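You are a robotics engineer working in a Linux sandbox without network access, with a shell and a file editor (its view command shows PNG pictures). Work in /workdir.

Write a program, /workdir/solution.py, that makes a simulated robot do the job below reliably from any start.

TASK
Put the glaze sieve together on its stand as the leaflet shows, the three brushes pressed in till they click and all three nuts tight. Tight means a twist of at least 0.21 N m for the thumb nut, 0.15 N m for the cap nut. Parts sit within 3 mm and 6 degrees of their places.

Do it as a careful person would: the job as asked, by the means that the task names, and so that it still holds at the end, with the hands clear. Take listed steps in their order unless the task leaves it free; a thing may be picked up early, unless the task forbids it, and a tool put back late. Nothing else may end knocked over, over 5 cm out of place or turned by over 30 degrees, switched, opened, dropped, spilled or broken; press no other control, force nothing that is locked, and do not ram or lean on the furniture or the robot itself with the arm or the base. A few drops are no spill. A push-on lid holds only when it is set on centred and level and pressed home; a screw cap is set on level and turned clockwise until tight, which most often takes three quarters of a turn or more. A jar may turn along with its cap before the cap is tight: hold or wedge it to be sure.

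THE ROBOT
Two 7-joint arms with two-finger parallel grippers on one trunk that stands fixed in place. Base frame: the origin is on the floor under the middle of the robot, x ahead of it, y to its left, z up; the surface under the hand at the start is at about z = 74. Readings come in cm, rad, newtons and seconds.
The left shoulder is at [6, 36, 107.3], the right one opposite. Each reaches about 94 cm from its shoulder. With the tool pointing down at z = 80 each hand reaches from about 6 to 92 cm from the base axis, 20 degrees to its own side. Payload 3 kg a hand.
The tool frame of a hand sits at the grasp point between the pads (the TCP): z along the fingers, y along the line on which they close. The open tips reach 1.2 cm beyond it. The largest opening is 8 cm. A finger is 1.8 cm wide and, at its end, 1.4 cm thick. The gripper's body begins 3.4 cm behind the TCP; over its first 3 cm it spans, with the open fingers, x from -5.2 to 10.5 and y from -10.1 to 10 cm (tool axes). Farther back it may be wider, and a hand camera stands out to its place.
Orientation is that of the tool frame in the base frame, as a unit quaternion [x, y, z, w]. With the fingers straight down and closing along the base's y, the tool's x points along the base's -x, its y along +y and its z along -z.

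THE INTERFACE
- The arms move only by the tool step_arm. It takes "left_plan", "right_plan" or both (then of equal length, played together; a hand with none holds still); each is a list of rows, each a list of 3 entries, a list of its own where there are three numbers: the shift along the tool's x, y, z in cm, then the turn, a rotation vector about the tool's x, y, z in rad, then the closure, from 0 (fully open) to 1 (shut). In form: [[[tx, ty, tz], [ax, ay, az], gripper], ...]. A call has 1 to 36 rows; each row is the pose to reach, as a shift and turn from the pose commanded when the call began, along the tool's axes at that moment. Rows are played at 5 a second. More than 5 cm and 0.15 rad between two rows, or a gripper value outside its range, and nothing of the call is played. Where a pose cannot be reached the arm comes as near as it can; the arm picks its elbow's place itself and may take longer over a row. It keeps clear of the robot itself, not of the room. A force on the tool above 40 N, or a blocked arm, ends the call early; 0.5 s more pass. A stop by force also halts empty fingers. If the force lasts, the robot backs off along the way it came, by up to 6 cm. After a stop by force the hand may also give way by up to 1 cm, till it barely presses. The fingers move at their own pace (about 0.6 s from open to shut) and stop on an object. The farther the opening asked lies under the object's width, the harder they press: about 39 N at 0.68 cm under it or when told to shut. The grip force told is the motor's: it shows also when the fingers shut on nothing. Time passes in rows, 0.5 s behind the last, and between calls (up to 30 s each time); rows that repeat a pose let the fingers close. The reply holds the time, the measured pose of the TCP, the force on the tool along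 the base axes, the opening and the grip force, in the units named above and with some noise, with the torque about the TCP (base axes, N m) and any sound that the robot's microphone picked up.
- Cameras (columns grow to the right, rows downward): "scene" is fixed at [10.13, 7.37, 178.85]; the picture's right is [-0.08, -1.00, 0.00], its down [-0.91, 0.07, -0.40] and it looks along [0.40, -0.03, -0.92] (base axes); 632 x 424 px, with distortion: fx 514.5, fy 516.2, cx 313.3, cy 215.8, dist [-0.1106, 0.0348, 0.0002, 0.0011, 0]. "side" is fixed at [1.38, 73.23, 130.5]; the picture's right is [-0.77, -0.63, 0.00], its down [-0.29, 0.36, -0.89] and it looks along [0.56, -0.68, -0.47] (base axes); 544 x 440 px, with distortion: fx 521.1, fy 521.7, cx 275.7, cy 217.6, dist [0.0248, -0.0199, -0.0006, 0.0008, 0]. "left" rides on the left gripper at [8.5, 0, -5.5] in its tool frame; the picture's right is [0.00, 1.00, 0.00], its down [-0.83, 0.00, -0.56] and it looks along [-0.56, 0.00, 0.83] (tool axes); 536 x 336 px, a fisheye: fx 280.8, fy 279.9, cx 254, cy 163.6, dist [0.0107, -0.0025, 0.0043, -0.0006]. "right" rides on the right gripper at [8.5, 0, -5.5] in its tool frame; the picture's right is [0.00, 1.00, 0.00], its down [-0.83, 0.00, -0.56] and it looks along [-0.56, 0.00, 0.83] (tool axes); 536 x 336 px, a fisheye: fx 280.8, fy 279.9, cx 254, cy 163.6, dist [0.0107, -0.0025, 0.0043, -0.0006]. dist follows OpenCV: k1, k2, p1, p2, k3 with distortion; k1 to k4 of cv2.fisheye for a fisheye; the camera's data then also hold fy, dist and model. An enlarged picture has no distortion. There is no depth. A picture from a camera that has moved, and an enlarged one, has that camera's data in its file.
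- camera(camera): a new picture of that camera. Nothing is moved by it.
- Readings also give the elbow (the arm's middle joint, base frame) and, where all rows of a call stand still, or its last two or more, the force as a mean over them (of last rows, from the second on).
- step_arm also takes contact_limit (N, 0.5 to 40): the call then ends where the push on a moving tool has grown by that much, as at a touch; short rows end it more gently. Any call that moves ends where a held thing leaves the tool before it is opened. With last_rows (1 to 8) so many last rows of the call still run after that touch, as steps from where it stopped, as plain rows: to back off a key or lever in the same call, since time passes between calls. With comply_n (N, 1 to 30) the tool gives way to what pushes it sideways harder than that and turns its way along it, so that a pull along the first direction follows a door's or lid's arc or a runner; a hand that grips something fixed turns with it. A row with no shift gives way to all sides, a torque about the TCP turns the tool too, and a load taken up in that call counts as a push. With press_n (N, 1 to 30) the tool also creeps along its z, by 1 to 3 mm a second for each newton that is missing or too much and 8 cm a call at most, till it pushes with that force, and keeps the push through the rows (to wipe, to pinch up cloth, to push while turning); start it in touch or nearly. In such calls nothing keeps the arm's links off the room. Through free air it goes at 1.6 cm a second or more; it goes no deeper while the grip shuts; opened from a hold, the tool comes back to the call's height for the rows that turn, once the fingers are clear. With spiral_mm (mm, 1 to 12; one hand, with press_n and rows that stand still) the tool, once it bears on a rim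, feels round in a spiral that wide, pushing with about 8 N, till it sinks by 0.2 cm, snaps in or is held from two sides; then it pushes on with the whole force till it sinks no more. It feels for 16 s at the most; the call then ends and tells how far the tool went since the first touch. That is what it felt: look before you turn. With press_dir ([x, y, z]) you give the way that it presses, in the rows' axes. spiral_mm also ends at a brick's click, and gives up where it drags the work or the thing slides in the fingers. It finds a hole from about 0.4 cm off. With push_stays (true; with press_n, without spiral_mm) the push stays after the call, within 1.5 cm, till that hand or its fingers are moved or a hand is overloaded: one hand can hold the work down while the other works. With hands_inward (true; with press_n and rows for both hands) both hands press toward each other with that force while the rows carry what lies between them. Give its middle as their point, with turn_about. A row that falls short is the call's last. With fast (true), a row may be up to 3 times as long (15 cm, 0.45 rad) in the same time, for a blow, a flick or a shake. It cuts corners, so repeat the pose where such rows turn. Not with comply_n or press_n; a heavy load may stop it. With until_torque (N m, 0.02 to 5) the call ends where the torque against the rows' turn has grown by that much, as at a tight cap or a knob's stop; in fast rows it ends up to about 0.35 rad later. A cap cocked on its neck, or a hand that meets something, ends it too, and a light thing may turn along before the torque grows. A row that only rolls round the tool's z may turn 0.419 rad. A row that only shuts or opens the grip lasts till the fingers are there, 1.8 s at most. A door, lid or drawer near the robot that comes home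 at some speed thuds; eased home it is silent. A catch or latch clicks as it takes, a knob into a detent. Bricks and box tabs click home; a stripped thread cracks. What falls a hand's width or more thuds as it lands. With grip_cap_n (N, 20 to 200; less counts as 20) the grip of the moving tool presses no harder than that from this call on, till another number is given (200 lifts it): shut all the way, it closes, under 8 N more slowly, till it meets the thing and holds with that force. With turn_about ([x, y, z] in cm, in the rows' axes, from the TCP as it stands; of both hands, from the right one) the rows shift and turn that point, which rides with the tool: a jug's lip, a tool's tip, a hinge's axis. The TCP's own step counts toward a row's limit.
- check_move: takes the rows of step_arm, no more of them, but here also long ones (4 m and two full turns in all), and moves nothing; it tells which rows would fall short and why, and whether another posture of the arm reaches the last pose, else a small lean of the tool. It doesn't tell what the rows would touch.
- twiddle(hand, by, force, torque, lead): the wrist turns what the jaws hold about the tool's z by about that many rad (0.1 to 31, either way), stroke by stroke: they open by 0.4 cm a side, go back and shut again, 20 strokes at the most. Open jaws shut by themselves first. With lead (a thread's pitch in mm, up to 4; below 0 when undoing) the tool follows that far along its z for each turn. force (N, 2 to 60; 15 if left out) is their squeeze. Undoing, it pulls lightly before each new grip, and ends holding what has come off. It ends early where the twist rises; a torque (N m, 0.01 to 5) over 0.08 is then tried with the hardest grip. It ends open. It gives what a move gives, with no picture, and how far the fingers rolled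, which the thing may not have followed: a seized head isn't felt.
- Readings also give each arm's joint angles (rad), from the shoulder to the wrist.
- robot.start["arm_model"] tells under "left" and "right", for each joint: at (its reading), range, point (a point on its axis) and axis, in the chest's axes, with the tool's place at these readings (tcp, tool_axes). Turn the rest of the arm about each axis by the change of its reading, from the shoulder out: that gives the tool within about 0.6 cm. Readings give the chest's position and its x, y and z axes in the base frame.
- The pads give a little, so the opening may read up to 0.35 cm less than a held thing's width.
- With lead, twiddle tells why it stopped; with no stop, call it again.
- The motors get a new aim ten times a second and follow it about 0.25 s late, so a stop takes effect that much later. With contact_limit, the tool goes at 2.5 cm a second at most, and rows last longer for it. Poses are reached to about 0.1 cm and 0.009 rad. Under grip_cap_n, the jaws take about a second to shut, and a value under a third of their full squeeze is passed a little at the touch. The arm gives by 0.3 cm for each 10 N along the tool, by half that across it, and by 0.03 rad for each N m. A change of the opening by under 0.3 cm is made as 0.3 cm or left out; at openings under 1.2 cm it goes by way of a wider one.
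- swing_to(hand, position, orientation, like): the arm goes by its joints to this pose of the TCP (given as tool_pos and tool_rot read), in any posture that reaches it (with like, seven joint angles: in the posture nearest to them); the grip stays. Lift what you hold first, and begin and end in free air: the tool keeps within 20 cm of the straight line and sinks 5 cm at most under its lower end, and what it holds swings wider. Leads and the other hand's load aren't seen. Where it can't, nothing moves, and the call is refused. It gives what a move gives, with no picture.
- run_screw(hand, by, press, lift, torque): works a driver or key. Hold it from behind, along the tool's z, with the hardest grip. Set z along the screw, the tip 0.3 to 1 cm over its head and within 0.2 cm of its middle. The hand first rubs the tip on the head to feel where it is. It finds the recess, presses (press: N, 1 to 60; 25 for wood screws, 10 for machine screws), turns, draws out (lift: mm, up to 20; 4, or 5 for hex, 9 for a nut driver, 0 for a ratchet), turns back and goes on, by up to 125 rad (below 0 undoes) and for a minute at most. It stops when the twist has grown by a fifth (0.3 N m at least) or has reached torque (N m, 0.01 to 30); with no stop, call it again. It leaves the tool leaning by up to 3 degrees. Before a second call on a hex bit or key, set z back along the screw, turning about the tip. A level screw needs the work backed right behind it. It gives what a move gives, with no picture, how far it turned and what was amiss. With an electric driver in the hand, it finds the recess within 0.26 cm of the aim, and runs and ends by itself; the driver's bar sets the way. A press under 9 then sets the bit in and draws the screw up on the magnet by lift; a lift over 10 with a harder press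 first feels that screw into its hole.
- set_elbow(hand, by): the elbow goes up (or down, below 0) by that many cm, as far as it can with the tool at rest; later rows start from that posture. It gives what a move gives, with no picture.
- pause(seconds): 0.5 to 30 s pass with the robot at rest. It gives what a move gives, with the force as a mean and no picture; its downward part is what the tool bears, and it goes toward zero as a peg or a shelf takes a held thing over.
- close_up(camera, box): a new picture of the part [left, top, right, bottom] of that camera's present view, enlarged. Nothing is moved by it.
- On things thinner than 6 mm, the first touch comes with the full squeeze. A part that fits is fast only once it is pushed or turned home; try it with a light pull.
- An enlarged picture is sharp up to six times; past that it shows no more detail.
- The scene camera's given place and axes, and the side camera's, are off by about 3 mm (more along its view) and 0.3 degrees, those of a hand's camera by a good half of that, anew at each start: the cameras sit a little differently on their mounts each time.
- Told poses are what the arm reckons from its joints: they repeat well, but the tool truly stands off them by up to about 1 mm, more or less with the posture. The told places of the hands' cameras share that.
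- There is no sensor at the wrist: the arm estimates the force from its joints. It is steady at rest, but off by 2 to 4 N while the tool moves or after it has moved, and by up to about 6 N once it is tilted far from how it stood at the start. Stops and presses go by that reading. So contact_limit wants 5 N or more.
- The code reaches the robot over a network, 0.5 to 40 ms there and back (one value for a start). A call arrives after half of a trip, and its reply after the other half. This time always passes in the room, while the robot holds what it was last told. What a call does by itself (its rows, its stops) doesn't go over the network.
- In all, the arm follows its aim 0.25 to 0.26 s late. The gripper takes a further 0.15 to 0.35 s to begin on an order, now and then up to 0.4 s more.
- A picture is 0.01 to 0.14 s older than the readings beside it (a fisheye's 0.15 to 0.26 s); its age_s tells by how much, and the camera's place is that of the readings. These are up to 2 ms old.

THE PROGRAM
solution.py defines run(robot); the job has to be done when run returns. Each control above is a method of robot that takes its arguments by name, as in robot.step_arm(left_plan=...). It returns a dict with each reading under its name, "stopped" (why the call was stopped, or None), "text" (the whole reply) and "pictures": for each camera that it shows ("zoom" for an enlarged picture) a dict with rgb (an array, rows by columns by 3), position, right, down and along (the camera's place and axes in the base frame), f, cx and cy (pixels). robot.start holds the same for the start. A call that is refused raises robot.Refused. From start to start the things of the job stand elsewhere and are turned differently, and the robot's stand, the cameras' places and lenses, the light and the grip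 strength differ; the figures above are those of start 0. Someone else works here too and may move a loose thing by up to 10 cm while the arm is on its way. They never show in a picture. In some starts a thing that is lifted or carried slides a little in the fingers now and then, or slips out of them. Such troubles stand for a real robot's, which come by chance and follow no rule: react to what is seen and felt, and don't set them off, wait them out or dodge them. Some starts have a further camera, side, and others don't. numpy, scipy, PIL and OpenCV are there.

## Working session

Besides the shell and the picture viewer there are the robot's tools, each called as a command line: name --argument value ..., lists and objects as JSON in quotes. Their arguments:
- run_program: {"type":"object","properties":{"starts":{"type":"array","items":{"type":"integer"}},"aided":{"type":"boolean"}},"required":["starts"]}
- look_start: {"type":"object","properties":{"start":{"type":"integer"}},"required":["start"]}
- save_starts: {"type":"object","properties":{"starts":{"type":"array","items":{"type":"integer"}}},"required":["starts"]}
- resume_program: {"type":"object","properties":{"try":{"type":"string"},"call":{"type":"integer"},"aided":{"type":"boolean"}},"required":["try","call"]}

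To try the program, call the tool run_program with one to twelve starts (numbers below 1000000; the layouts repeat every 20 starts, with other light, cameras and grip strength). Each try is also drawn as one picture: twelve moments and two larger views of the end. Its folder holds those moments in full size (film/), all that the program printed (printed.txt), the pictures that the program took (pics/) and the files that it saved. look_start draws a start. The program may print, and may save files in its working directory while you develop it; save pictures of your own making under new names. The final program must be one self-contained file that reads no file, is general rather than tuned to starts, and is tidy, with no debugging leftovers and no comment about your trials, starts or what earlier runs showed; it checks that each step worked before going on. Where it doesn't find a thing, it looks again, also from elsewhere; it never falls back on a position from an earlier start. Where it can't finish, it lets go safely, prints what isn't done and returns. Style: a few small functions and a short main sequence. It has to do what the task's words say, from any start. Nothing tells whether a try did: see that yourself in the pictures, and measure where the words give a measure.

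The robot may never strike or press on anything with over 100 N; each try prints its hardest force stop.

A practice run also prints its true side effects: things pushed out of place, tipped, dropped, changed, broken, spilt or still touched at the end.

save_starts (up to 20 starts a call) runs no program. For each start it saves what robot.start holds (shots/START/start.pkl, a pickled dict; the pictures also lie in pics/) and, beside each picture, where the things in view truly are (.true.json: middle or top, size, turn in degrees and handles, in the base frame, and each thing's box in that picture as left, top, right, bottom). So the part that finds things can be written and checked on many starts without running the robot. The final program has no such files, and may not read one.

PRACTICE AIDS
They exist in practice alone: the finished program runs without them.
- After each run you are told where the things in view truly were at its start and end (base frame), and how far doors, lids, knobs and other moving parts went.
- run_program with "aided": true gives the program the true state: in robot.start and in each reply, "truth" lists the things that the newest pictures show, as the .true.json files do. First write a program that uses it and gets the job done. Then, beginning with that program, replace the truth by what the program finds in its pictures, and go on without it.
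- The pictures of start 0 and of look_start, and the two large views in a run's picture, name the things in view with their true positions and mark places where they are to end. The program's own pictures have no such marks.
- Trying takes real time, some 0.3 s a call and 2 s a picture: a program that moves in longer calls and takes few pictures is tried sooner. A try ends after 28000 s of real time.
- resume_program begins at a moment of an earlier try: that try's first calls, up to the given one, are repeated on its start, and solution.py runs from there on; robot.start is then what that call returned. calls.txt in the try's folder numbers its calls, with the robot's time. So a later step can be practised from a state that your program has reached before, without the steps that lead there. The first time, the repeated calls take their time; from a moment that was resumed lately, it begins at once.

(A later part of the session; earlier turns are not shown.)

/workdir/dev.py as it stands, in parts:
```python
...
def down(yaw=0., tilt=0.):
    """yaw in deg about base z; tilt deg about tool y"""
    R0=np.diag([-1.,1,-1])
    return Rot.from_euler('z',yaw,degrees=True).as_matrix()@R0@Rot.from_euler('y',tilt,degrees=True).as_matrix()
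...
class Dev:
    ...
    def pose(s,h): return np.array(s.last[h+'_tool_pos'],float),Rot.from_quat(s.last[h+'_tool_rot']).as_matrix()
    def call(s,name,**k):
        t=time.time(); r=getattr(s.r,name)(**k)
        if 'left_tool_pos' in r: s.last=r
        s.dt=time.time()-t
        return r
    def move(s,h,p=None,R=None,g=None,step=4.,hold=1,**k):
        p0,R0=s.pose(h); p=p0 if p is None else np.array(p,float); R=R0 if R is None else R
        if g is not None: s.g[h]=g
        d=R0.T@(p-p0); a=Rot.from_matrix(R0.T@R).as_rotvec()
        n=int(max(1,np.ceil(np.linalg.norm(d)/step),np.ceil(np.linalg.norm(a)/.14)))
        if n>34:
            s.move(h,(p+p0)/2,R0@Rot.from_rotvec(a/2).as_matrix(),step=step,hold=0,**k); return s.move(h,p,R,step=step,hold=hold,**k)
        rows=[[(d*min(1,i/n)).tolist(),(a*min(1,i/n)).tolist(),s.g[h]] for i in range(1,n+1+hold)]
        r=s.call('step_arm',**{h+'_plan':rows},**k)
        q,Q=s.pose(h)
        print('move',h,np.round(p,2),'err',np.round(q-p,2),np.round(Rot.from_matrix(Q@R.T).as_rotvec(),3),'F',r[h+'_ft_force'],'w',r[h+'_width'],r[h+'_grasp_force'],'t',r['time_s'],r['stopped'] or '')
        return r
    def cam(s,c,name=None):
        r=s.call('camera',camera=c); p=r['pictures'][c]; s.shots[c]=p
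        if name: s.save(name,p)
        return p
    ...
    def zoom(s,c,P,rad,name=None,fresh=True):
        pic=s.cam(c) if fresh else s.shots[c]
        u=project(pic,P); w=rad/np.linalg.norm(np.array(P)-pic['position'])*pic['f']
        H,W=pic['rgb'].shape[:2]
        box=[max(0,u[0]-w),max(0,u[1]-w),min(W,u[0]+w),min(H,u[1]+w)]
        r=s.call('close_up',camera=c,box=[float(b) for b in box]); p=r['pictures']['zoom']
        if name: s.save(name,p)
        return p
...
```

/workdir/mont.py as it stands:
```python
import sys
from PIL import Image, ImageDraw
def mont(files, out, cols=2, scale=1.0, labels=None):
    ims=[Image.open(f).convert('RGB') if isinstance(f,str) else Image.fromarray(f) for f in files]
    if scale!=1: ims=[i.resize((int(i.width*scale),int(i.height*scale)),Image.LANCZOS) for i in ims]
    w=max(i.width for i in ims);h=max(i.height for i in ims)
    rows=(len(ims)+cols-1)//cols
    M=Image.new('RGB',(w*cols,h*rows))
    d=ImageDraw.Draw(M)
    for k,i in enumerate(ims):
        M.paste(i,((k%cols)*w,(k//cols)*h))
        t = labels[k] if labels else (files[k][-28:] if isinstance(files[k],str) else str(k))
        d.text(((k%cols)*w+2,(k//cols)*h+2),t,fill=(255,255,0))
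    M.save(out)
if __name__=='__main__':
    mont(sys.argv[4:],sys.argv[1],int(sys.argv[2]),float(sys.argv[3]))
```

View /workdir/v/a.png

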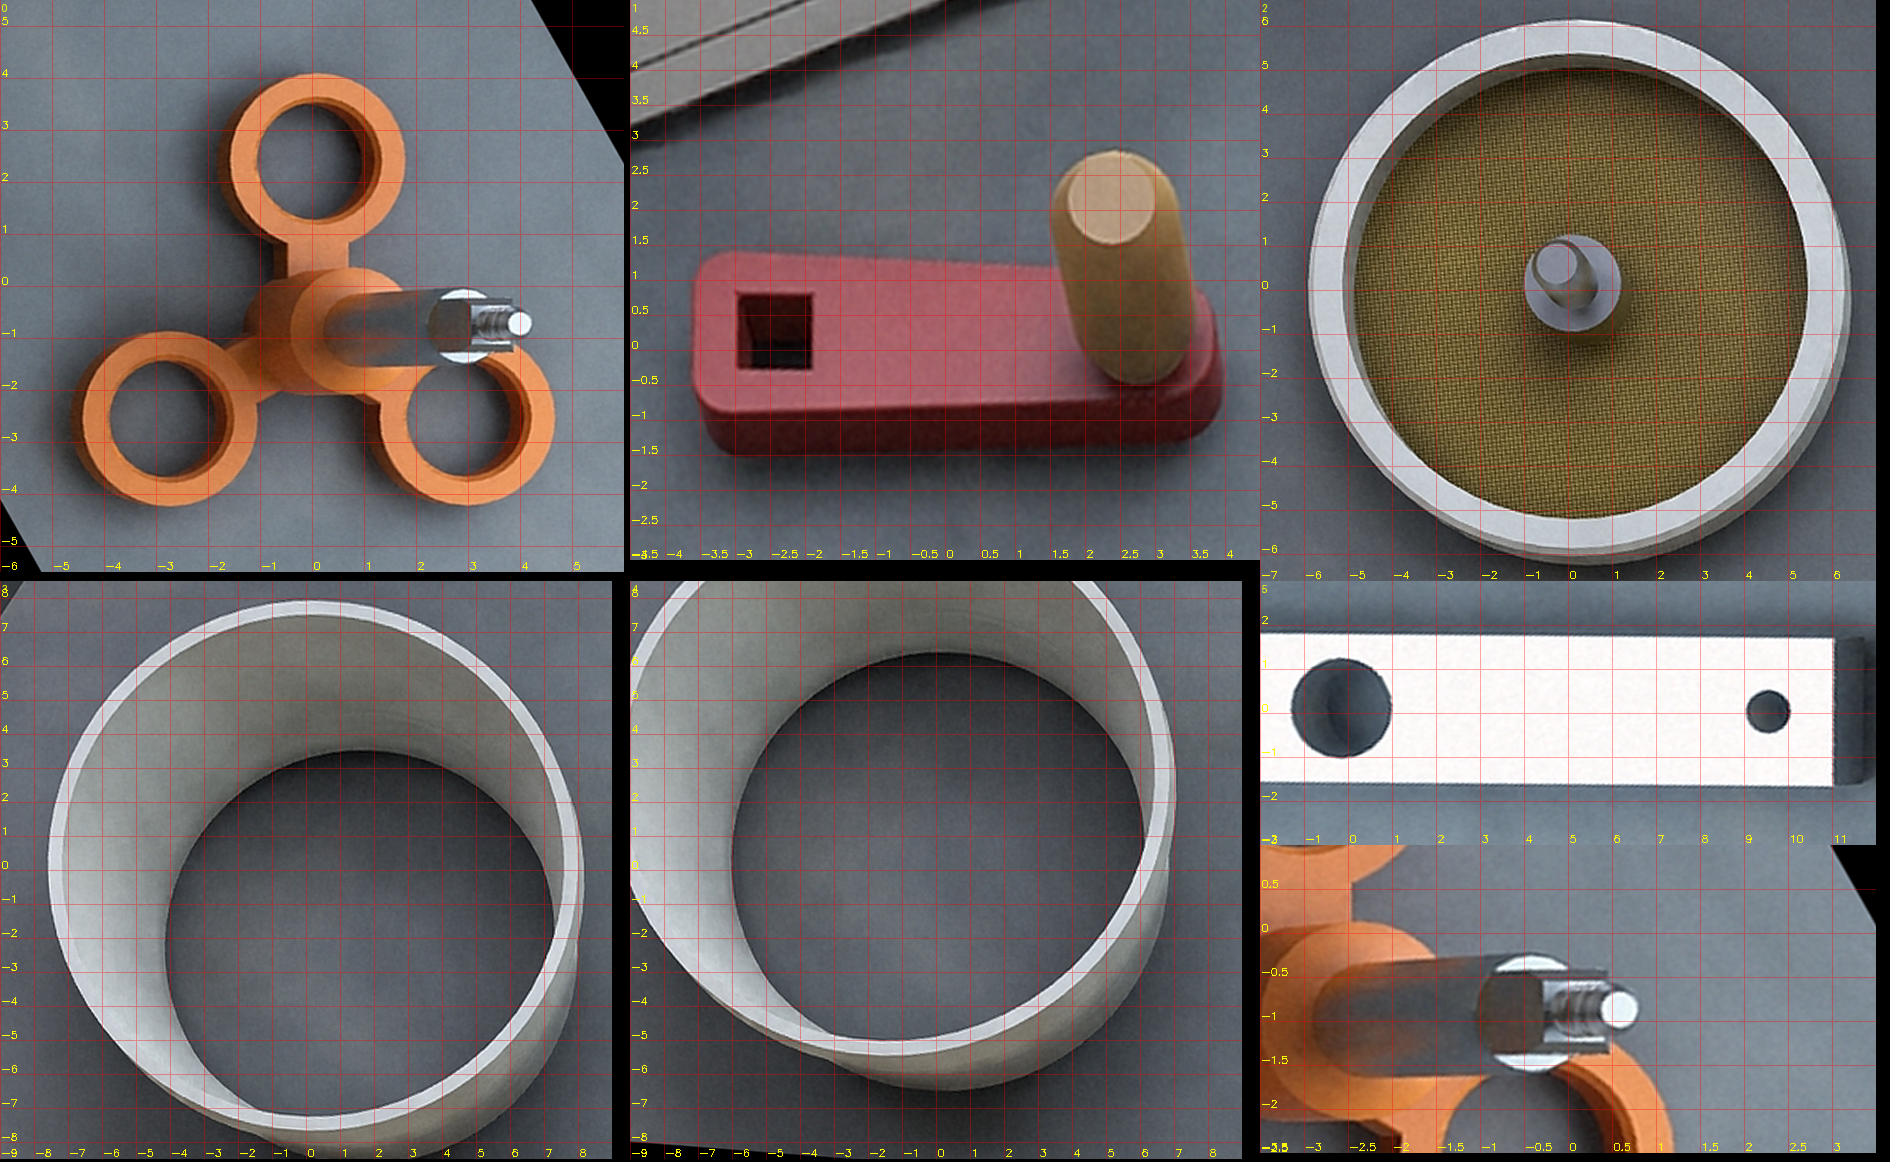

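```bash
cd /workdir
cat > mech.py <<'EOF'
def u2(a): a=np.radians(a); return np.array([np.cos(a),np.sin(a),0])
class M(Dev):
    def T(s,name,near=None,cam='scene'):
        if cam: s.tr=s.call('camera',camera=cam)['truth']
        c=[t for t in s.tr if t['name']==name]
        if near is not None: c.sort(key=lambda t:np.linalg.norm(np.array(t['centre'][:2])-near[:2]))
        print('  TRUTH',c[0]); return c[0]
    def settle(s,h,p,R):
        for i in range(5):
            s.move(h,p,R,hold=0); q,Q=s.pose(h)
            if np.linalg.norm((q-p)[:2])<.05: break
    def lower(s,h,dz,limit=8,step=.2,**k):
        p,R=s.pose(h); n=int(np.ceil(dz/step)); d=R.T@np.array([0,0,-dz])
        r=s.call('step_arm',**{h+'_plan':[[(d*i/n).tolist(),[0,0,0],s.g[h]] for i in range(1,n+1)]},contact_limit=limit,**k)
        s.rep(h,r,'lower'); return r
    def rep(s,h,r,n=''):
        extra=[l for l in r['text'].split('\n') if not l.startswith(('left_','right_','chest','time_s','left joints','right joints'))]
        print(n,h,r[h+'_tool_pos'],'F',r[h+'_ft_force'],'T',r[h+'_torque'],'w',r[h+'_width'],r[h+'_grasp_force'],'t',r['time_s'],extra)
    def pick(s,h,p,R,w):
        p=np.array(p,float)
        s.move(h,[p[0],p[1],97],R,g=1-w/8); s.move(h,p+[0,0,4],R); s.settle(h,p+[0,0,4],R)
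        s.lower(h,4,10,.5); s.move(h,g=1,hold=3); s.move(h,[p[0],p[1],99],R)
    def release(s,h,w):
        s.move(h,g=1-w/8,hold=2); p,R=s.pose(h); s.move(h,[p[0],p[1],100],R,step=2)
S=np.array([50.6,8,74.]); SY=6.
PARK={'left':([35,55,110],down(0)),'right':([35,-55,110],down(0))}
EOF
cat > x4.py <<'EOF'
def run(robot):
    d=M(robot)
    d.move('right',*PARK['right']); d.move('left',*PARK['left'])
    Z=lambda z:np.array([0,0,z])
    # screen
    t=d.T('mesh screen'); R=down(SY-45); d.pick('left',t['centre'][:2]+[77.4],R,4)
    d.move('left',S+Z(22),R); d.T('mesh screen',cam='left'); d.settle('left',S+Z(12),R); d.lower('left',3); d.T('mesh screen',cam='left'); d.release('left',3)
    d.cam('left','after_screen'); d.zoom('left',S+Z(8),8,'after_screen_z',False)
    d.move('left',*PARK['left']); d.T('mesh screen')
    # rotor
    t=d.T('brush rotor'); ax=np.array(t['centre'])-.82*u2(t['yaw']+90); ax[2]=81
    d.pick('right',ax,down(-20),4); R=down(-20+(SY-(t['yaw']+90)+60)%120-60)
    d.move('right',S+Z(25),R); d.T('brush rotor',cam='right'); d.settle('right',S+Z(17.6),R); d.lower('right',3); d.T('brush rotor',cam='right'); d.release('right',3)
    d.cam('right','after_rotor'); d.zoom('right',S+Z(12),8,'after_rotor_z',False)
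    t=d.T('brush rotor',cam='right')
    for k,(near,yaw) in enumerate((([57,-12.2],0),([65.8,-7.2],60),([62.5,11.1],0))):
        b=d.T('sieve brush',np.array(near),cam='right')
        d.pick('right',b['centre'][:2]+[77.2],down(yaw) if k<2 else down(110),4.5)
        t=d.T('brush rotor',cam='right'); a=t['yaw']+90; a=(a-SY+60)%120-60+SY+120*k
        if a>200: a-=360*0
        ring=S+3.3*u2(a); 
        if k==2: d.move('right',ring+Z(25),down(20)); a-=360; a=a
        R=down(a)
        if k==2: d.move('right',ring+Z(25),down(130)); d.move('right',ring+Z(25),down(200)); 
        d.move('right',ring+Z(25),R); d.T('sieve brush',ring,cam='right'); d.settle('right',ring+Z(12.6),R)
        d.cam('right','brush_over%d'%k)
        d.lower('right',3,8); d.lower('right',1.5,30,.1); d.T('sieve brush',ring,cam='right'); d.release('right',3.6)
        if k==2: d.move('right',ring+Z(25),down(130))
    d.cam('right','after_brush'); d.move('right',*PARK['right'])
    d.T('brush rotor'); d.zoom('scene',S+Z(10),10,'z1'); d.zoom('side',S+Z(10),10,'z2')
EOF
cat dev.py mech.py x4.py > solution.py
```

```text
(no output)
```

run_program --starts '[0]' --aided true

```text
start 0: the program ran to its end; ended at 152 s after 108 calls; force stops 1, the hardest at 40 N; side effects: none; picture: runs/006_start0/film.png
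truly, at the start (base frame, cm): mesh screen middle [35.0, 27.5, 75.8], turned 96.0 degrees; brush rotor middle [45.6, -13.3, 78.9], turned -34.0 degrees; sieve hopper middle [54.1, 34.0, 77.0], turned -86.0 degrees; sieve bridge middle [73.4, -25.4, 74.6], turned 150.0 degrees; brass bush middle [50.0, -30.1, 75.1], turned 29.0 degrees; sieve crank middle [68.9, 4.3, 76.3], turned -107.0 degrees; sieve brush middle [62.5, 11.1, 75.7], turned -116.0 degrees; sieve brush middle [65.8, -7.2, 75.7], turned -179.0 degrees; sieve brush middle [57.0, -12.2, 75.7], turned 117.0 degrees; thumb nut middle [59.9, 21.5, 74.7], turned -22.0 degrees; thumb nut middle [38.2, 9.0, 74.7], turned -146.0 degrees; cap nut middle [36.2, 2.5, 74.9], turned -9.0 degrees; leaflet middle [82.9, 11.7, 87.3], turned -85.0 degrees; catch bowl middle [50.6, 8.0, 76.3], turned 6.0 degrees
truly, at the end (base frame, cm): mesh screen middle [35.0, 33.9, 75.8], turned 96.0 degrees; brush rotor middle [51.4, 8.1, 82.3], turned -81.0 degrees; sieve hopper middle [54.1, 34.0, 77.0], turned -86.0 degrees; sieve bridge middle [73.4, -25.4, 74.6], turned 150.0 degrees; brass bush middle [50.0, -30.1, 75.1], turned 29.0 degrees; sieve crank middle [68.9, 4.3, 76.3], turned -107.0 degrees; sieve brush middle [49.2, 5.0, 78.4], turned 12.0 degrees; sieve brush middle [48.3, 10.5, 78.4], turned -106.0 degrees; sieve brush middle [53.6, 8.6, 78.2], turned 125.0 degrees; thumb nut middle [59.9, 21.5, 74.7], turned -22.0 degrees; thumb nut middle [38.2, 9.0, 74.7], turned -146.0 degrees; cap nut middle [36.2, 2.5, 74.9], turned -9.0 degrees
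0.0 t 113.0 
move right [62.5 11.1 81.2] err [-0.02  0.04  0.04] [-0.006  0.002 -0.004] F [2.0, 0.2, 1.5] w 4.48 0.0 t 113.7 
lower right [62.54, 11.08, 77.55] F [1.2, 0.8, 1.6] T [-0.13, 0.1, -0.15] w 4.45 0.0 t 116.0 ['stops so far: 1, the hardest at 40 N', 'stopped in row 8 (right hand): the force on the tool passed its limit at 40 N (the readings are from after the stop); the commanded pose is now the measured one']
move right [62.54 11.08 77.55] err [ 0.    0.   -0.01] [ 0.001  0.002 -0.   ] F [0.6, 0.9, 0.7] w 2.66 39.3 t 117.7 
move right [62.5 11.1 99. ] err [-0.09  0.    0.  ] [-0.004 -0.002 -0.004] F [0.7, 1.6, 1.6] w 2.66 38.5 t 119.6 
  TRUTH {'name': 'brush rotor', 'centre': [51.4, 8.1, 82.3], 'size': [9.1, 8.1, 9.7], 'yaw': -81.0, 'tilt': 2, 'foot_top_z': [77.2, 87.4]}
move right [49.42  4.92 99.  ] err [ 0.07 -0.04  0.01] [0.004 0.003 0.007] F [0.8, 1.7, 1.1] w 2.66 39.5 t 122.8 
move right [49.42  4.92 99.  ] err [ 0.01  0.   -0.01] [ 0.    -0.004 -0.007] F [0.8, -0.5, -0.3] w 2.66 39.1 t 126.3 
move right [49.42  4.92 99.  ] err [ 0.03 -0.06 -0.01] [0.    0.    0.003] F [0.4, 1.3, -0.1] w 2.66 38.9 t 128.8 
move right [49.42  4.92 99.  ] err [-0.05  0.11  0.06] [-0.001  0.002 -0.003] F [1.4, 0.7, -0.4] w 2.66 39.3 t 131.0 
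  TRUTH {'name': 'sieve brush', 'centre': [49.3, 5.0, 97.2], 'size': [2.8, 2.8, 3.4], 'yaw': 23.0, 'tilt': 1, 'foot_top_z': [95.5, 98.9]}
move right [49.42  4.92 86.6 ] err [-0.04 -0.02 -0.07] [-0.001  0.002  0.006] F [1.0, -0.2, 0.7] w 2.66 38.8 t 132.3 
lower right [49.44, 4.86, 83.53] F [-0.1, 2.1, 2.1] T [-0.37, 0.12, -0.13] w 2.66 38.8 t 136.0 ['stops so far: 1, the hardest at 40 N']
lower right [49.44, 4.85, 82.1] F [0.6, 0.5, 0.8] T [-0.11, 0.23, -0.19] w 2.66 38.9 t 139.5 ['stops so far: 1, the hardest at 40 N']
  TRUTH {'name': 'sieve brush', 'centre': [49.4, 4.9, 80.2], 'size': [2.8, 2.8, 3.4], 'yaw': 24.0, 'tilt': 1, 'foot_top_z': [78.5, 81.9]}
move right [49.44  4.85 82.1 ] err [ 0.   -0.01  0.  ] [0. 0. 0.] F [0.6, 0.5, 1.1] w 3.69 0.0 t 141.1 
move right [ 49.44   4.84 100.  ] err [-0.08 -0.01 -0.07] [0. 0. 0.] F [2.0, -0.1, 0.3] w 3.69 0.0 t 143.6 
move right [49.42  4.92 99.  ] err [0.03 0.06 0.09] [ 0.001 -0.003 -0.003] F [1.6, -0.4, -0.1] w 3.69 0.1 t 147.3 
move right [ 35. -55. 110.] err [ 0.08 -0.08 -0.09] [0.002 0.002 0.004] F [0.8, 0.8, 1.4] w 3.69 0.1 t 151.6 
  TRUTH {'name': 'brush rotor', 'centre': [51.4, 8.1, 82.3], 'size': [9.1, 8.1, 9.7], 'yaw': -81.0, 'tilt': 2, 'foot_top_z': [77.2, 87.4]}
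```

```bash
cd /workdir; sed -i "s/^        print('move',h/        if r['stopped'] or k or getattr(s,'verbose',0): print('move',h/" dev.py
python3 - <<'EOF'
s=open('mech.py').read()
s=s.replace("""    def pick(s,h,p,R,w):
        p=np.array(p,float)
        s.move(h,[p[0],p[1],97],R,g=1-w/8); s.move(h,p+[0,0,4],R); s.settle(h,p+[0,0,4],R)
""","""    def pick(s,h,p,R,w,name=None):
        p=np.array(p,float); t0=s.T(name,p,cam=None)
        s.move(h,[p[0],p[1],97],R,g=1-w/8); t1=s.T(name,p,cam=h); p[:2]+=np.array(t1['centre'][:2])-t0['centre'][:2]
        s.move(h,[p[0],p[1],97],R); s.move(h,p+[0,0,4],R); s.settle(h,p+[0,0,4],R)
""").replace("print('  TRUTH',c[0]); return","print('  TRUTH',c[0]['name'],c[0]['centre'],c[0]['yaw'],c[0]['tilt'],c[0]['foot_top_z']); return")
open('mech.py','w').write(s)
s=open('x4.py').read()
s=s.replace("+[77.4],R,4)","+[77.4],R,4,'mesh screen')").replace("down(-20),4);","down(-20),4,'brush rotor');").replace("down(110),4.5)","down(96),4.5,'sieve brush')")
open('x4.py','w').write(s)
EOF
cat dev.py mech.py x4.py > solution.py
```

```text
(no output)
```

run_program --starts '[0]' --aided true

```text
start 0: the program ran to its end; ended at 157 s after 121 calls; force stops 0; side effects: none; picture: runs/007_start0/film.png
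truly, at the start (base frame, cm): mesh screen middle [35.0, 27.5, 75.8], turned 96.0 degrees; brush rotor middle [45.6, -13.3, 78.9], turned -34.0 degrees; sieve hopper middle [54.1, 34.0, 77.0], turned -86.0 degrees; sieve bridge middle [73.4, -25.4, 74.6], turned 150.0 degrees; brass bush middle [50.0, -30.1, 75.1], turned 29.0 degrees; sieve crank middle [68.9, 4.3, 76.3], turned -107.0 degrees; sieve brush middle [62.5, 11.1, 75.7], turned -116.0 degrees; sieve brush middle [65.8, -7.2, 75.7], turned -179.0 degrees; sieve brush middle [57.0, -12.2, 75.7], turned 117.0 degrees; thumb nut middle [59.9, 21.5, 74.7], turned -22.0 degrees; thumb nut middle [38.2, 9.0, 74.7], turned -146.0 degrees; cap nut middle [36.2, 2.5, 74.9], turned -9.0 degrees; leaflet middle [82.9, 11.7, 87.3], turned -85.0 degrees; catch bowl middle [50.6, 8.0, 76.3], turned 6.0 degrees
truly, at the end (base frame, cm): mesh screen middle [50.6, 7.9, 82.2], turned 100.0 degrees; brush rotor middle [51.5, 7.9, 87.1], turned -89.0 degrees; sieve hopper middle [54.1, 34.0, 77.0], turned -86.0 degrees; sieve bridge middle [73.4, -25.4, 74.6], turned 150.0 degrees; brass bush middle [50.0, -30.1, 75.1], turned 29.0 degrees; sieve crank middle [68.9, 4.3, 76.3], turned -107.0 degrees; sieve brush middle [62.5, 11.1, 75.7], turned -116.0 degrees; sieve brush middle [49.0, 10.8, 82.6], turned -116.0 degrees; sieve brush middle [58.2, -10.0, 75.4], turned 44.0 degrees; thumb nut middle [59.9, 21.5, 74.7], turned -22.0 degrees; thumb nut middle [38.2, 9.0, 74.7], turned -146.0 degrees; cap nut middle [36.2, 2.5, 74.9], turned -9.0 degrees
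right hand): the force on the tool changed by as much as was asked; the commanded pose now lies on the row's line, as far along as the tool got"]
lower right [53.97, 8.44, 84.06] F [0.7, 1.1, 3.8] T [-0.07, 0.13, -0.22] w 0.0 30.0 t 81.0 ["stopped in row 15 (right hand): the force on the tool changed by as much as was asked; the commanded pose now lies on the row's line, as far along as the tool got"]
  TRUTH sieve brush [62.5, 11.1, 75.7] -116.0 0 [74.0, 77.3]
  TRUTH sieve brush [65.8, -7.2, 75.7] -179.0 0 [74.0, 77.3]
  TRUTH sieve brush [65.8, -7.2, 75.7] -179.0 0 [74.0, 77.3]
  TRUTH sieve brush [65.8, -7.2, 75.7] -179.0 0 [74.0, 77.3]
lower right [65.86, -7.28, 77.25] F [1.2, -0.1, 0.4] T [0.02, 0.2, -0.08] w 4.48 0.0 t 95.7 []
  TRUTH brush rotor [51.5, 8.0, 87.1] -90.0 0 [82.2, 91.9]
  TRUTH sieve brush [48.9, 10.9, 97.5] -119.0 0 [95.8, 99.1]
lower right [49.07, 10.88, 84.26] F [0.6, 0.0, 2.9] T [0.0, 0.19, -0.12] w 2.66 38.7 t 106.9 ["stopped in row 15 (right hand): the force on the tool changed by as much as was asked; the commanded pose now lies on the row's line, as far along as the tool got"]
lower right [49.13, 10.95, 84.07] F [-3.6, -6.6, 28.4] T [-0.09, 0.24, -0.27] w 2.66 39.6 t 110.4 ['heard: snap']
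  TRUTH sieve brush [49.1, 10.9, 82.5] -118.0 3 [80.8, 84.3]
  TRUTH sieve brush [62.5, 11.1, 75.7] -116.0 0 [74.0, 77.3]
  TRUTH sieve brush [62.5, 11.1, 75.7] -116.0 0 [74.0, 77.3]
  TRUTH sieve brush [62.5, 11.1, 75.7] -116.0 0 [74.0, 77.3]
lower right [62.5, 11.19, 79.33] F [0.4, 0.1, 1.9] T [-0.01, 0.11, -0.17] w 4.45 0.0 t 121.8 ["stopped in row 6 (right hand): the force on the tool changed by as much as was asked; the commanded pose now lies on the row's line, as far along as the tool got"]
  TRUTH brush rotor [51.5, 8.0, 87.1] -92.0 0 [82.2, 91.9]
  TRUTH sieve brush [49.1, 11.0, 82.6] -119.0 0 [81.0, 84.3]
lower right [48.82, 5.21, 84.05] F [0.4, -0.3, 2.1] T [0.0, 0.14, -0.05] w 0.0 28.9 t 141.2 ["stopped in row 15 (right hand): the force on the tool changed by as much as was asked; the commanded pose now lies on the row's line, as far along as the tool got"]
lower right [48.81, 5.22, 84.05] F [1.6, 1.6, 1.6] T [-0.01, 0.31, -0.05] w 0.0 28.9 t 144.6 ["stopped in row 14 (right hand): the force on the tool changed by as much as was asked; the commanded pose now lies on the row's line, as far along as the tool got"]
  TRUTH sieve brush [49.2, 11.0, 82.7] -119.0 2 [81.0, 84.5]
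  TRUTH brush rotor [51.5, 7.9, 87.1] -89.0 0 [82.2, 91.9]
```

```bash
cd /workdir; R=$(ls -d runs/* | tail -1); cut -c1-250 $R/printed.txt
```

```text
  TRUTH mesh screen [35.0, 27.5, 75.8] 96.0 0 [74.0, 77.6]
  TRUTH mesh screen [35.0, 27.5, 75.8] 96.0 0 [74.0, 77.6]
  TRUTH mesh screen [35.0, 27.5, 75.8] 96.0 0 [74.0, 77.6]
lower left [34.99, 27.47, 77.36] F [-0.5, -0.2, 0.5] T [0.0, -0.23, 0.01] w 3.99 0.1 t 16.3 []
  TRUTH mesh screen [50.7, 8.0, 94.0] 100.0 1 [92.1, 95.9]
lower left [50.59, 8.06, 84.21] F [0.3, 0.3, 1.0] T [0.02, -0.2, -0.12] w 1.1 39.0 t 26.1 ["stopped in row 12 (left hand): the force on the tool changed by as much as was asked; the commanded pose now lies on the row's line, as far along as the tool 
  TRUTH mesh screen [50.6, 8.1, 82.2] 101.0 0 [80.4, 84.0]
  TRUTH mesh screen [50.6, 8.1, 82.2] 101.0 0 [80.4, 84.0]
  TRUTH brush rotor [45.6, -13.3, 78.9] -34.0 0 [74.0, 83.7]
  TRUTH brush rotor [45.6, -13.3, 78.9] -34.0 0 [74.0, 83.7]
  TRUTH brush rotor [45.6, -13.3, 78.9] -34.0 0 [74.0, 83.7]
lower right [45.12, -13.94, 80.97] F [-0.1, 1.1, 0.9] T [-0.06, -0.04, -0.15] w 3.99 0.0 t 42.0 []
  TRUTH brush rotor [51.6, 8.1, 96.9] -84.0 0 [92.0, 101.8]
lower right [50.66, 7.98, 89.14] F [-0.2, 0.9, 0.9] T [0.0, 0.03, -0.11] w 1.33 38.1 t 55.1 ["stopped in row 15 (right hand): the force on the tool changed by as much as was asked; the commanded pose now lies on the row's line, as far along as the to
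  TRUTH brush rotor [51.5, 8.1, 87.1] -84.0 0 [82.2, 92.0]
  TRUTH brush rotor [51.4, 8.1, 87.1] -84.0 0 [82.2, 91.9]
  TRUTH sieve brush [57.0, -12.2, 75.7] 117.0 0 [74.0, 77.3]
  TRUTH sieve brush [57.0, -12.2, 75.7] 117.0 0 [74.0, 77.3]
  TRUTH sieve brush [57.0, -12.2, 75.7] 117.0 0 [74.0, 77.3]
lower right [57.06, -12.16, 77.2] F [0.4, 1.2, 2.1] T [-0.07, 0.13, -0.03] w 4.52 0.1 t 66.9 []
  TRUTH brush rotor [51.4, 8.1, 87.1] -84.0 0 [82.2, 91.9]
move right [53.88  8.34 99.  ] err [  1.69 -10.88  -0.03] [ 0.    -0.002 -0.057] F [0.7, 0.4, 1.1] w 1.67 0.1 t 71.7 stopped in row 3 (right hand): the held thing left the tool; the commanded pose is now the measured one
  TRUTH sieve brush [62.5, 11.1, 75.7] -116.0 0 [74.0, 77.3]
lower right [53.94, 8.4, 84.07] F [0.9, 1.1, 2.5] T [-0.15, 0.13, -0.1] w 0.0 30.2 t 77.1 ["stopped in row 15 (right hand): the force on the tool changed by as much as was asked; the commanded pose now lies on the row's line, as far along as the tool
lower right [53.97, 8.44, 84.06] F [0.7, 1.1, 3.8] T [-0.07, 0.13, -0.22] w 0.0 30.0 t 81.0 ["stopped in row 15 (right hand): the force on the tool changed by as much as was asked; the commanded pose now lies on the row's line, as far along as the to
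  TRUTH sieve brush [62.5, 11.1, 75.7] -116.0 0 [74.0, 77.3]
  TRUTH sieve brush [65.8, -7.2, 75.7] -179.0 0 [74.0, 77.3]
  TRUTH sieve brush [65.8, -7.2, 75.7] -179.0 0 [74.0, 77.3]
  TRUTH sieve brush [65.8, -7.2, 75.7] -179.0 0 [74.0, 77.3]
lower right [65.86, -7.28, 77.25] F [1.2, -0.1, 0.4] T [0.02, 0.2, -0.08] w 4.48 0.0 t 95.7 []
  TRUTH brush rotor [51.5, 8.0, 87.1] -90.0 0 [82.2, 91.9]
  TRUTH sieve brush [48.9, 10.9, 97.5] -119.0 0 [95.8, 99.1]
lower right [49.07, 10.88, 84.26] F [0.6, 0.0, 2.9] T [0.0, 0.19, -0.12] w 2.66 38.7 t 106.9 ["stopped in row 15 (right hand): the force on the tool changed by as much as was asked; the commanded pose now lies on the row's line, as far along as the t
lower right [49.13, 10.95, 84.07] F [-3.6, -6.6, 28.4] T [-0.09, 0.24, -0.27] w 2.66 39.6 t 110.4 ['heard: snap']
  TRUTH sieve brush [49.1, 10.9, 82.5] -118.0 3 [80.8, 84.3]
  TRUTH sieve brush [62.5, 11.1, 75.7] -116.0 0 [74.0, 77.3]
  TRUTH sieve brush [62.5, 11.1, 75.7] -116.0 0 [74.0, 77.3]
  TRUTH sieve brush [62.5, 11.1, 75.7] -116.0 0 [74.0, 77.3]
lower right [62.5, 11.19, 79.33] F [0.4, 0.1, 1.9] T [-0.01, 0.11, -0.17] w 4.45 0.0 t 121.8 ["stopped in row 6 (right hand): the force on the tool changed by as much as was asked; the commanded pose now lies on the row's line, as far along as the to
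  TRUTH brush rotor [51.5, 8.0, 87.1] -92.0 0 [82.2, 91.9]
  TRUTH sieve brush [49.1, 11.0, 82.6] -119.0 0 [81.0, 84.3]
lower right [48.82, 5.21, 84.05] F [0.4, -0.3, 2.1] T [0.0, 0.14, -0.05] w 0.0 28.9 t 141.2 ["stopped in row 15 (right hand): the force on the tool changed by as much as was asked; the commanded pose now lies on the row's line, as far along as the to
lower right [48.81, 5.22, 84.05] F [1.6, 1.6, 1.6] T [-0.01, 0.31, -0.05] w 0.0 28.9 t 144.6 ["stopped in row 14 (right hand): the force on the tool changed by as much as was asked; the commanded pose now lies on the row's line, as far along as the t
  TRUTH sieve brush [49.2, 11.0, 82.7] -119.0 2 [81.0, 84.5]
  TRUTH brush rotor [51.5, 7.9, 87.1] -89.0 0 [82.2, 91.9]
```

```bash
cd /workdir
tail -2 runs/007_start0/calls.txt
sed -i 's/extra=\[l for l/extra=[l[:150] for l/' mech.py
cat > x5.py <<'EOF'
def run(robot):
    d=M(robot); Z=lambda z:np.array([0,0,z])
    d.move('right',g=0,hold=3)
    t=d.T('sieve hopper')
    a=SY+90-0   # grip direction from hopper centre
    R=down(SY-90+0)@Rot.from_euler('x',-14.5,degrees=True).as_matrix()   # tool y -> +x
    print(R)
    out=-u2(SY)
    if R[:,2]@out>0: R=down(SY-90)@Rot.from_euler('x',14.5,degrees=True).as_matrix()
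    c=np.array(t['centre']); p=c+out*7.57; p[2]=80.2
    d.move('left',p+Z(15),R,g=1-3/8); d.cam('left','hop0'); t=d.T('sieve hopper',cam='left'); c=np.array(t['centre']); p=c+out*7.57; p[2]=80.2
    d.move('left',p+Z(15),R);d.settle('left',p+Z(3),R); d.cam('left','hop1'); d.lower('left',3,10,.4); d.move('left',g=1,hold=3); d.rep('left',d.last); d.cam('left','hop2')
    d.move('left',p+Z(20),R); t=d.T('sieve hopper',cam='left'); d.cam('left','hop3')
    d.move('left',S+out*7.57+Z(26),R); t=d.T('sieve hopper',cam='left'); d.zoom('side',S+Z(20),12,'hop_side')
    off=d.pose('left')[0]-t['centre']; off[2]=0; print(off)
    d.settle('left',S+off+Z(15.5),R); d.cam('left','hop4'); d.lower('left',3.5,8); d.T('sieve hopper',cam='left'); d.release('left',2.5)
    d.move('left',*PARK['left']); d.T('sieve hopper')
    # bridge
    t=d.T('sieve bridge'); a=t['yaw']-180
    p=np.array(t['centre'])-u2(a)*3.5; p[2]=75.35
    d.pick('right',p,down(a),5,'sieve bridge'); d.rep('right',d.last); d.cam('right','br0')
    R=down(SY+90); p=S-u2(SY+90)*3.5
    d.move('right',p+Z(25),R); t=d.T('sieve bridge',cam='right'); d.settle('right',p+Z(17.5),R); t=d.T('sieve bridge',cam='right'); d.cam('right','br1'); d.zoom('right',S-u2(SY+90)*9.7+Z(16),3,'br2',False)
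    d.lower('right',4,8); d.T('sieve bridge',cam='right'); d.release('right',4.5); d.T('sieve bridge',cam='right'); d.cam('right','br3')
    t=d.T('brass bush',cam='scene'); R=down(0)
    d.pick('right',t['centre'][:2]+[76.4],R,4.5,'brass bush')
    d.move('right',S+Z(25),R); d.T('brass bush',cam='right'); d.settle('right',S+Z(19),R); d.cam('right','bu0'); d.lower('right',4.5,8); d.T('brass bush',cam='right'); d.release('right',4); d.T('brass bush',cam='right')
    d.move('right',*PARK['right'])
    t=d.T('thumb nut',np.array([38,9])); R=down(186)
    d.move('left',[38,25,100],down(-90)); R=down(-174)
    d.pick('left',t['centre'][:2]+[75.7],R,4.5,'thumb nut'); d.rep('left',d.last)
    P=S+u2(SY+90)*9.7; d.move('left',P+Z(25),down(-90)); R=down(0); d.move('left',P+Z(25),R); d.T('thumb nut',P,cam='left'); d.settle('left',P+Z(18.3),R); d.cam('left','nu0')
    d.lower('left',2,6,.1); d.T('thumb nut',P,cam='left'); d.zoom('side',P+Z(15),4,'nu1')
EOF
cat dev.py mech.py x5.py > solution.py
```

```text
120 156.5 s camera
121 156.6 s close_up
```

resume_program --try "007_start0" --call 116 --aided true

```text
start 0: the program ran to its end; ended at 269 s after 96 calls; force stops 4, the hardest at 56 N; side effects: sv bridge is still touched; picture: runs/008_start0/film.png
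truly, at the start (base frame, cm): mesh screen middle [35.0, 27.5, 75.8], turned 96.0 degrees; brush rotor middle [45.6, -13.3, 78.9], turned -34.0 degrees; sieve hopper middle [54.1, 34.0, 77.0], turned -86.0 degrees; sieve bridge middle [73.4, -25.4, 74.6], turned 150.0 degrees; brass bush middle [50.0, -30.1, 75.1], turned 29.0 degrees; sieve crank middle [68.9, 4.3, 76.3], turned -107.0 degrees; sieve brush middle [62.5, 11.1, 75.7], turned -116.0 degrees; sieve brush middle [65.8, -7.2, 75.7], turned -179.0 degrees; sieve brush middle [57.0, -12.2, 75.7], turned 117.0 degrees; thumb nut middle [59.9, 21.5, 74.7], turned -22.0 degrees; thumb nut middle [38.2, 9.0, 74.7], turned -146.0 degrees; cap nut middle [36.2, 2.5, 74.9], turned -9.0 degrees; leaflet middle [82.9, 11.7, 87.3], turned -85.0 degrees; catch bowl middle [50.6, 8.0, 76.3], turned 6.0 degrees
truly, at the end (base frame, cm): mesh screen middle [50.7, 8.0, 82.2], turned 97.0 degrees; brush rotor middle [50.4, 7.3, 87.1], turned 144.0 degrees; sieve hopper middle [50.6, 8.0, 84.0], turned -83.0 degrees; sieve bridge middle [50.9, 8.0, 89.0], turned -86.0 degrees; brass bush middle [51.0, 7.8, 89.8], turned -73.0 degrees; sieve crank middle [68.9, 4.3, 76.3], turned -107.0 degrees; sieve brush middle [62.5, 11.1, 75.7], turned -116.0 degrees; sieve brush middle [54.0, 7.7, 82.6], turned 118.0 degrees; sieve brush middle [58.2, -10.0, 75.4], turned 44.0 degrees; thumb nut middle [59.9, 21.5, 74.7], turned -22.0 degrees; thumb nut middle [38.2, 9.0, 74.7], turned -146.0 degrees; cap nut middle [36.2, 2.5, 74.9], turned -9.0 degrees; catch bowl middle [50.6, 8.0, 76.3], turned 6.0 degrees; leaflet middle [82.9, 11.7, 87.3], turned -85.0 degrees
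2.9 []
  TRUTH brass bush [50.7, 8.0, 97.7] 29.0 0 [96.6, 98.8]
lower right [50.63, 8.06, 89.45] F [1.1, 0.5, 0.7] T [-0.01, 0.16, -0.13] w 2.93 39.3 t 236.3 ["stopped in row 22 (right hand): the force on the tool changed by as much as was asked; the commanded pose now lies on the row's line, as far along as "]
  TRUTH brass bush [50.6, 8.1, 88.2] 29.0 0 [87.1, 89.3]
move right [50.63  8.06 89.45] err [0.04 0.01 0.03] [0. 0. 0.] F [0.7, 1.0, 1.9] w 4.03 0.1 t 237.6 stopped in row 2 (right hand): the force on the tool passed its limit at 40 N (the readings are from after the stop); the commanded pose is now the measured one
  TRUTH brass bush [50.7, 7.9, 88.5] -71.0 3 [87.3, 89.7]
  TRUTH thumb nut [38.2, 9.0, 74.7] -146.0 0 [74.0, 75.5]
  TRUTH thumb nut [38.2, 9.0, 74.7] -146.0 0 [74.0, 75.5]
  TRUTH thumb nut [38.2, 9.0, 74.7] -146.0 0 [74.0, 75.5]
move left [38.2  9.  79.7] err [ 0.13 -0.05  2.34] [-0.002 -0.002  0.003] F [0.7, -0.6, 0.3] w 4.48 0.1 t 252.4 stopped in row 6 (left hand): the force on the tool passed its limit at 48 N (the readings are from after the stop); the commanded pose is now the measured one
move left [38.2  9.  79.7] err [ 0.13 -0.16  1.87] [-0.001 -0.022  0.009] F [-0.7, -0.3, -0.3] w 4.48 0.1 t 253.2 stopped in row 1 (left hand): the force on the tool passed its limit at 56 N (the readings are from after the stop); the commanded pose is now the measured one
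move left [38.2  9.  79.7] err [ 0.15 -0.23  1.48] [-0.01  -0.041  0.009] F [0.1, -0.2, 0.1] w 4.48 0.1 t 254.2 stopped in row 1 (left hand): the force on the tool passed its limit at 40 N (the readings are from after the stop); the commanded pose is now the measured one
lower left [38.11, 8.97, 79.08] F [0.4, -1.8, 0.3] T [0.3, -0.03, -0.16] w 4.48 0.0 t 256.0 ['stops so far: 4, the hardest at 56 N', "stopped in row 3 (left hand): the force on the tool changed by as much as was asked; the commanded pose now lies on the row's line, as far along as th"]
 left [38.32, 9.12, 99.02] F [-0.6, 0.2, -1.3] T [0.02, -0.19, -0.02] w 0.0 30.5 t 259.5 ['stops so far: 4, the hardest at 56 N']
  TRUTH thumb nut [59.9, 21.5, 74.7] -22.0 0 [74.0, 75.5]
lower left [49.57, 17.69, 92.3] F [1.0, -0.3, 0.0] T [0.06, 0.1, -0.01] w 0.0 30.6 t 268.7 ['stops so far: 4, the hardest at 56 N', "stopped in row 4 (left hand): the force on the tool changed by as much as was asked; the commanded pose now lies on the row's line, as far along as th"]
  TRUTH thumb nut [59.9, 21.5, 74.7] -22.0 0 [74.0, 75.5]
```

```bash
cd /workdir; R=runs/008_start0; cut -c1-200 $R/printed.txt | head -32; grep -n "" $R/calls.txt | sed -n '150,190p' | tr '\n' ';'; python3 mont.py v/a.png 4 .85 $R/hop1.png $R/hop3.png $R/hop_side.png $R/hop4.png $R/br0.png $R/br1.png $R/br2.png $R/br3.png $R/bu0.png runs/007_start0/after_rotor.png runs/007_start0/after_rotor_z.png runs/007_start0/brush_over1.png
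```

```text
  TRUTH sieve hopper [54.1, 34.0, 77.0] -86.0 0 [74.0, 80.0]
[[-0.10452846  0.96284403  0.2490084 ]
 [ 0.9945219   0.10119899  0.02617184]
 [ 0.          0.25038    -0.96814764]]
  TRUTH sieve hopper [54.1, 34.0, 77.0] -86.0 0 [74.0, 80.0]
lower left [46.54, 33.26, 80.23] F [0.7, -0.6, 1.3] T [0.06, 0.08, 0.07] w 3.0 0.0 t 165.8 []
 left [46.53, 33.25, 80.19] F [0.1, -0.6, 1.1] T [0.0, 0.1, 0.04] w 0.38 39.2 t 167.5 []
  TRUTH sieve hopper [54.7, 34.0, 98.9] -86.0 14 [94.0, 103.8]
  TRUTH sieve hopper [51.3, 8.0, 98.6] -86.0 15 [93.6, 103.6]
[-8.15 -0.83  0.  ]
lower left [42.45, 7.11, 87.78] F [-0.2, -0.6, 0.4] T [0.09, 0.12, 0.06] w 0.38 39.4 t 179.4 ["stopped in row 12 (left hand): the force on the tool changed by as much as was asked; the commanded pose 
  TRUTH sieve hopper [50.6, 7.9, 86.4] -86.0 14 [81.5, 91.4]
  TRUTH sieve hopper [50.7, 8.0, 84.0] -83.0 0 [81.0, 87.0]
  TRUTH sieve bridge [73.4, -25.4, 74.6] 150.0 0 [74.0, 75.2]
  TRUTH sieve bridge [73.4, -25.4, 74.6] 150.0 0 [74.0, 75.2]
  TRUTH sieve bridge [73.4, -25.4, 74.6] 150.0 0 [74.0, 75.2]
lower right [70.34, -23.65, 75.38] F [2.5, 0.1, 1.1] T [-0.02, 0.4, 0.01] w 5.02 0.1 t 195.5 []
 right [70.29, -23.61, 99.03] F [0.6, 1.0, -2.3] T [0.11, 0.2, -0.23] w 3.38 39.2 t 199.2 []
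  TRUTH sieve bridge [50.6, 8.1, 98.0] -84.0 2 [96.9, 99.0]
  TRUTH sieve bridge [50.6, 8.1, 90.3] -84.0 5 [88.7, 91.9]
lower right [51.01, 4.53, 88.53] F [1.4, 0.4, -0.4] T [-0.04, 0.15, -0.15] w 3.38 38.9 t 210.1 ["stopped in row 18 (right hand): the force on the tool changed by as much as was asked; the commanded po
  TRUTH sieve bridge [50.6, 8.1, 87.7] -84.0 0 [87.0, 88.3]
  TRUTH sieve bridge [50.6, 8.1, 87.6] -84.0 0 [87.0, 88.2]
  TRUTH brass bush [50.0, -30.1, 75.1] 29.0 0 [74.0, 76.2]
  TRUTH brass bush [50.0, -30.1, 75.1] 29.0 0 [74.0, 76.2]
  TRUTH brass bush [50.0, -30.1, 75.1] 29.0 0 [74.0, 76.2]
lower right [50.0, -30.14, 76.43] F [-0.9, 1.1, 1.3] T [-0.05, -0.09, -0.11] w 4.48 0.0 t 222.9 []
  TRUTH brass bush [50.7, 8.0, 97.7] 29.0 0 [96.6, 98.8]
lower right [50.63, 8.06, 89.45] F [1.1, 0.5, 0.7] T [-0.01, 0.16, -0.13] w 2.93 39.3 t 236.3 ["stopped in row 22 (right hand): the force on the tool changed by as much as was asked; the commanded pos
  TRUTH brass bush [50.6, 8.1, 88.2] 29.0 0 [87.1, 89.3]
move right [50.63  8.06 89.45] err [0.04 0.01 0.03] [0. 0. 0.] F [0.7, 1.0, 1.9] w 4.03 0.1 t 237.6 stopped in row 2 (right hand): the force on the tool passed its limit at 40 N (the readings are from
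  TRUTH brass bush [50.7, 7.9, 88.5] -71.0 3 [87.3, 89.7]
150:150 190.9 s step_arm;151:151 192.7 s step_arm;152:152 193.4 s step_arm;153:153 195.5 s step_arm;154:154 197.3 s step_arm;155:155 199.2 s step_arm;156:156 199.2 s camera;157:157 203.3 s step_arm;158:158 203.3 s camera;159:159 204.2 s step_arm;160:160 204.9 s step_arm;161:161 205.7 s step_arm;162:162 205.7 s camera;163:163 205.7 s camera;164:164 205.8 s close_up;165:165 210.1 s step_arm;166:166 210.2 s camera;167:167 212.1 s step_arm;168:168 214.0 s step_arm;169:169 214.1 s camera;170:170 214.1 s camera;171:171 214.2 s camera;172:172 217.3 s step_arm;173:173 217.4 s camera;174:174 218.3 s step_arm;175:175 220.0 s step_arm;176:176 220.8 s step_arm;177:177 222.9 s step_arm;178:178 224.8 s step_arm;179:179 226.8 s step_arm;180:180 229.5 s step_arm;181:181 229.5 s camera;182:182 230.6 s step_arm;183:183 231.3 s step_arm;184:184 231.3 s camera;185:185 236.3 s step_arm;186:186 236.3 s camera;187:187 237.6 s step_arm;188:188 239.5 s step_arm;189:189 239.5 s camera;190:190 243.7 s step_arm;
```

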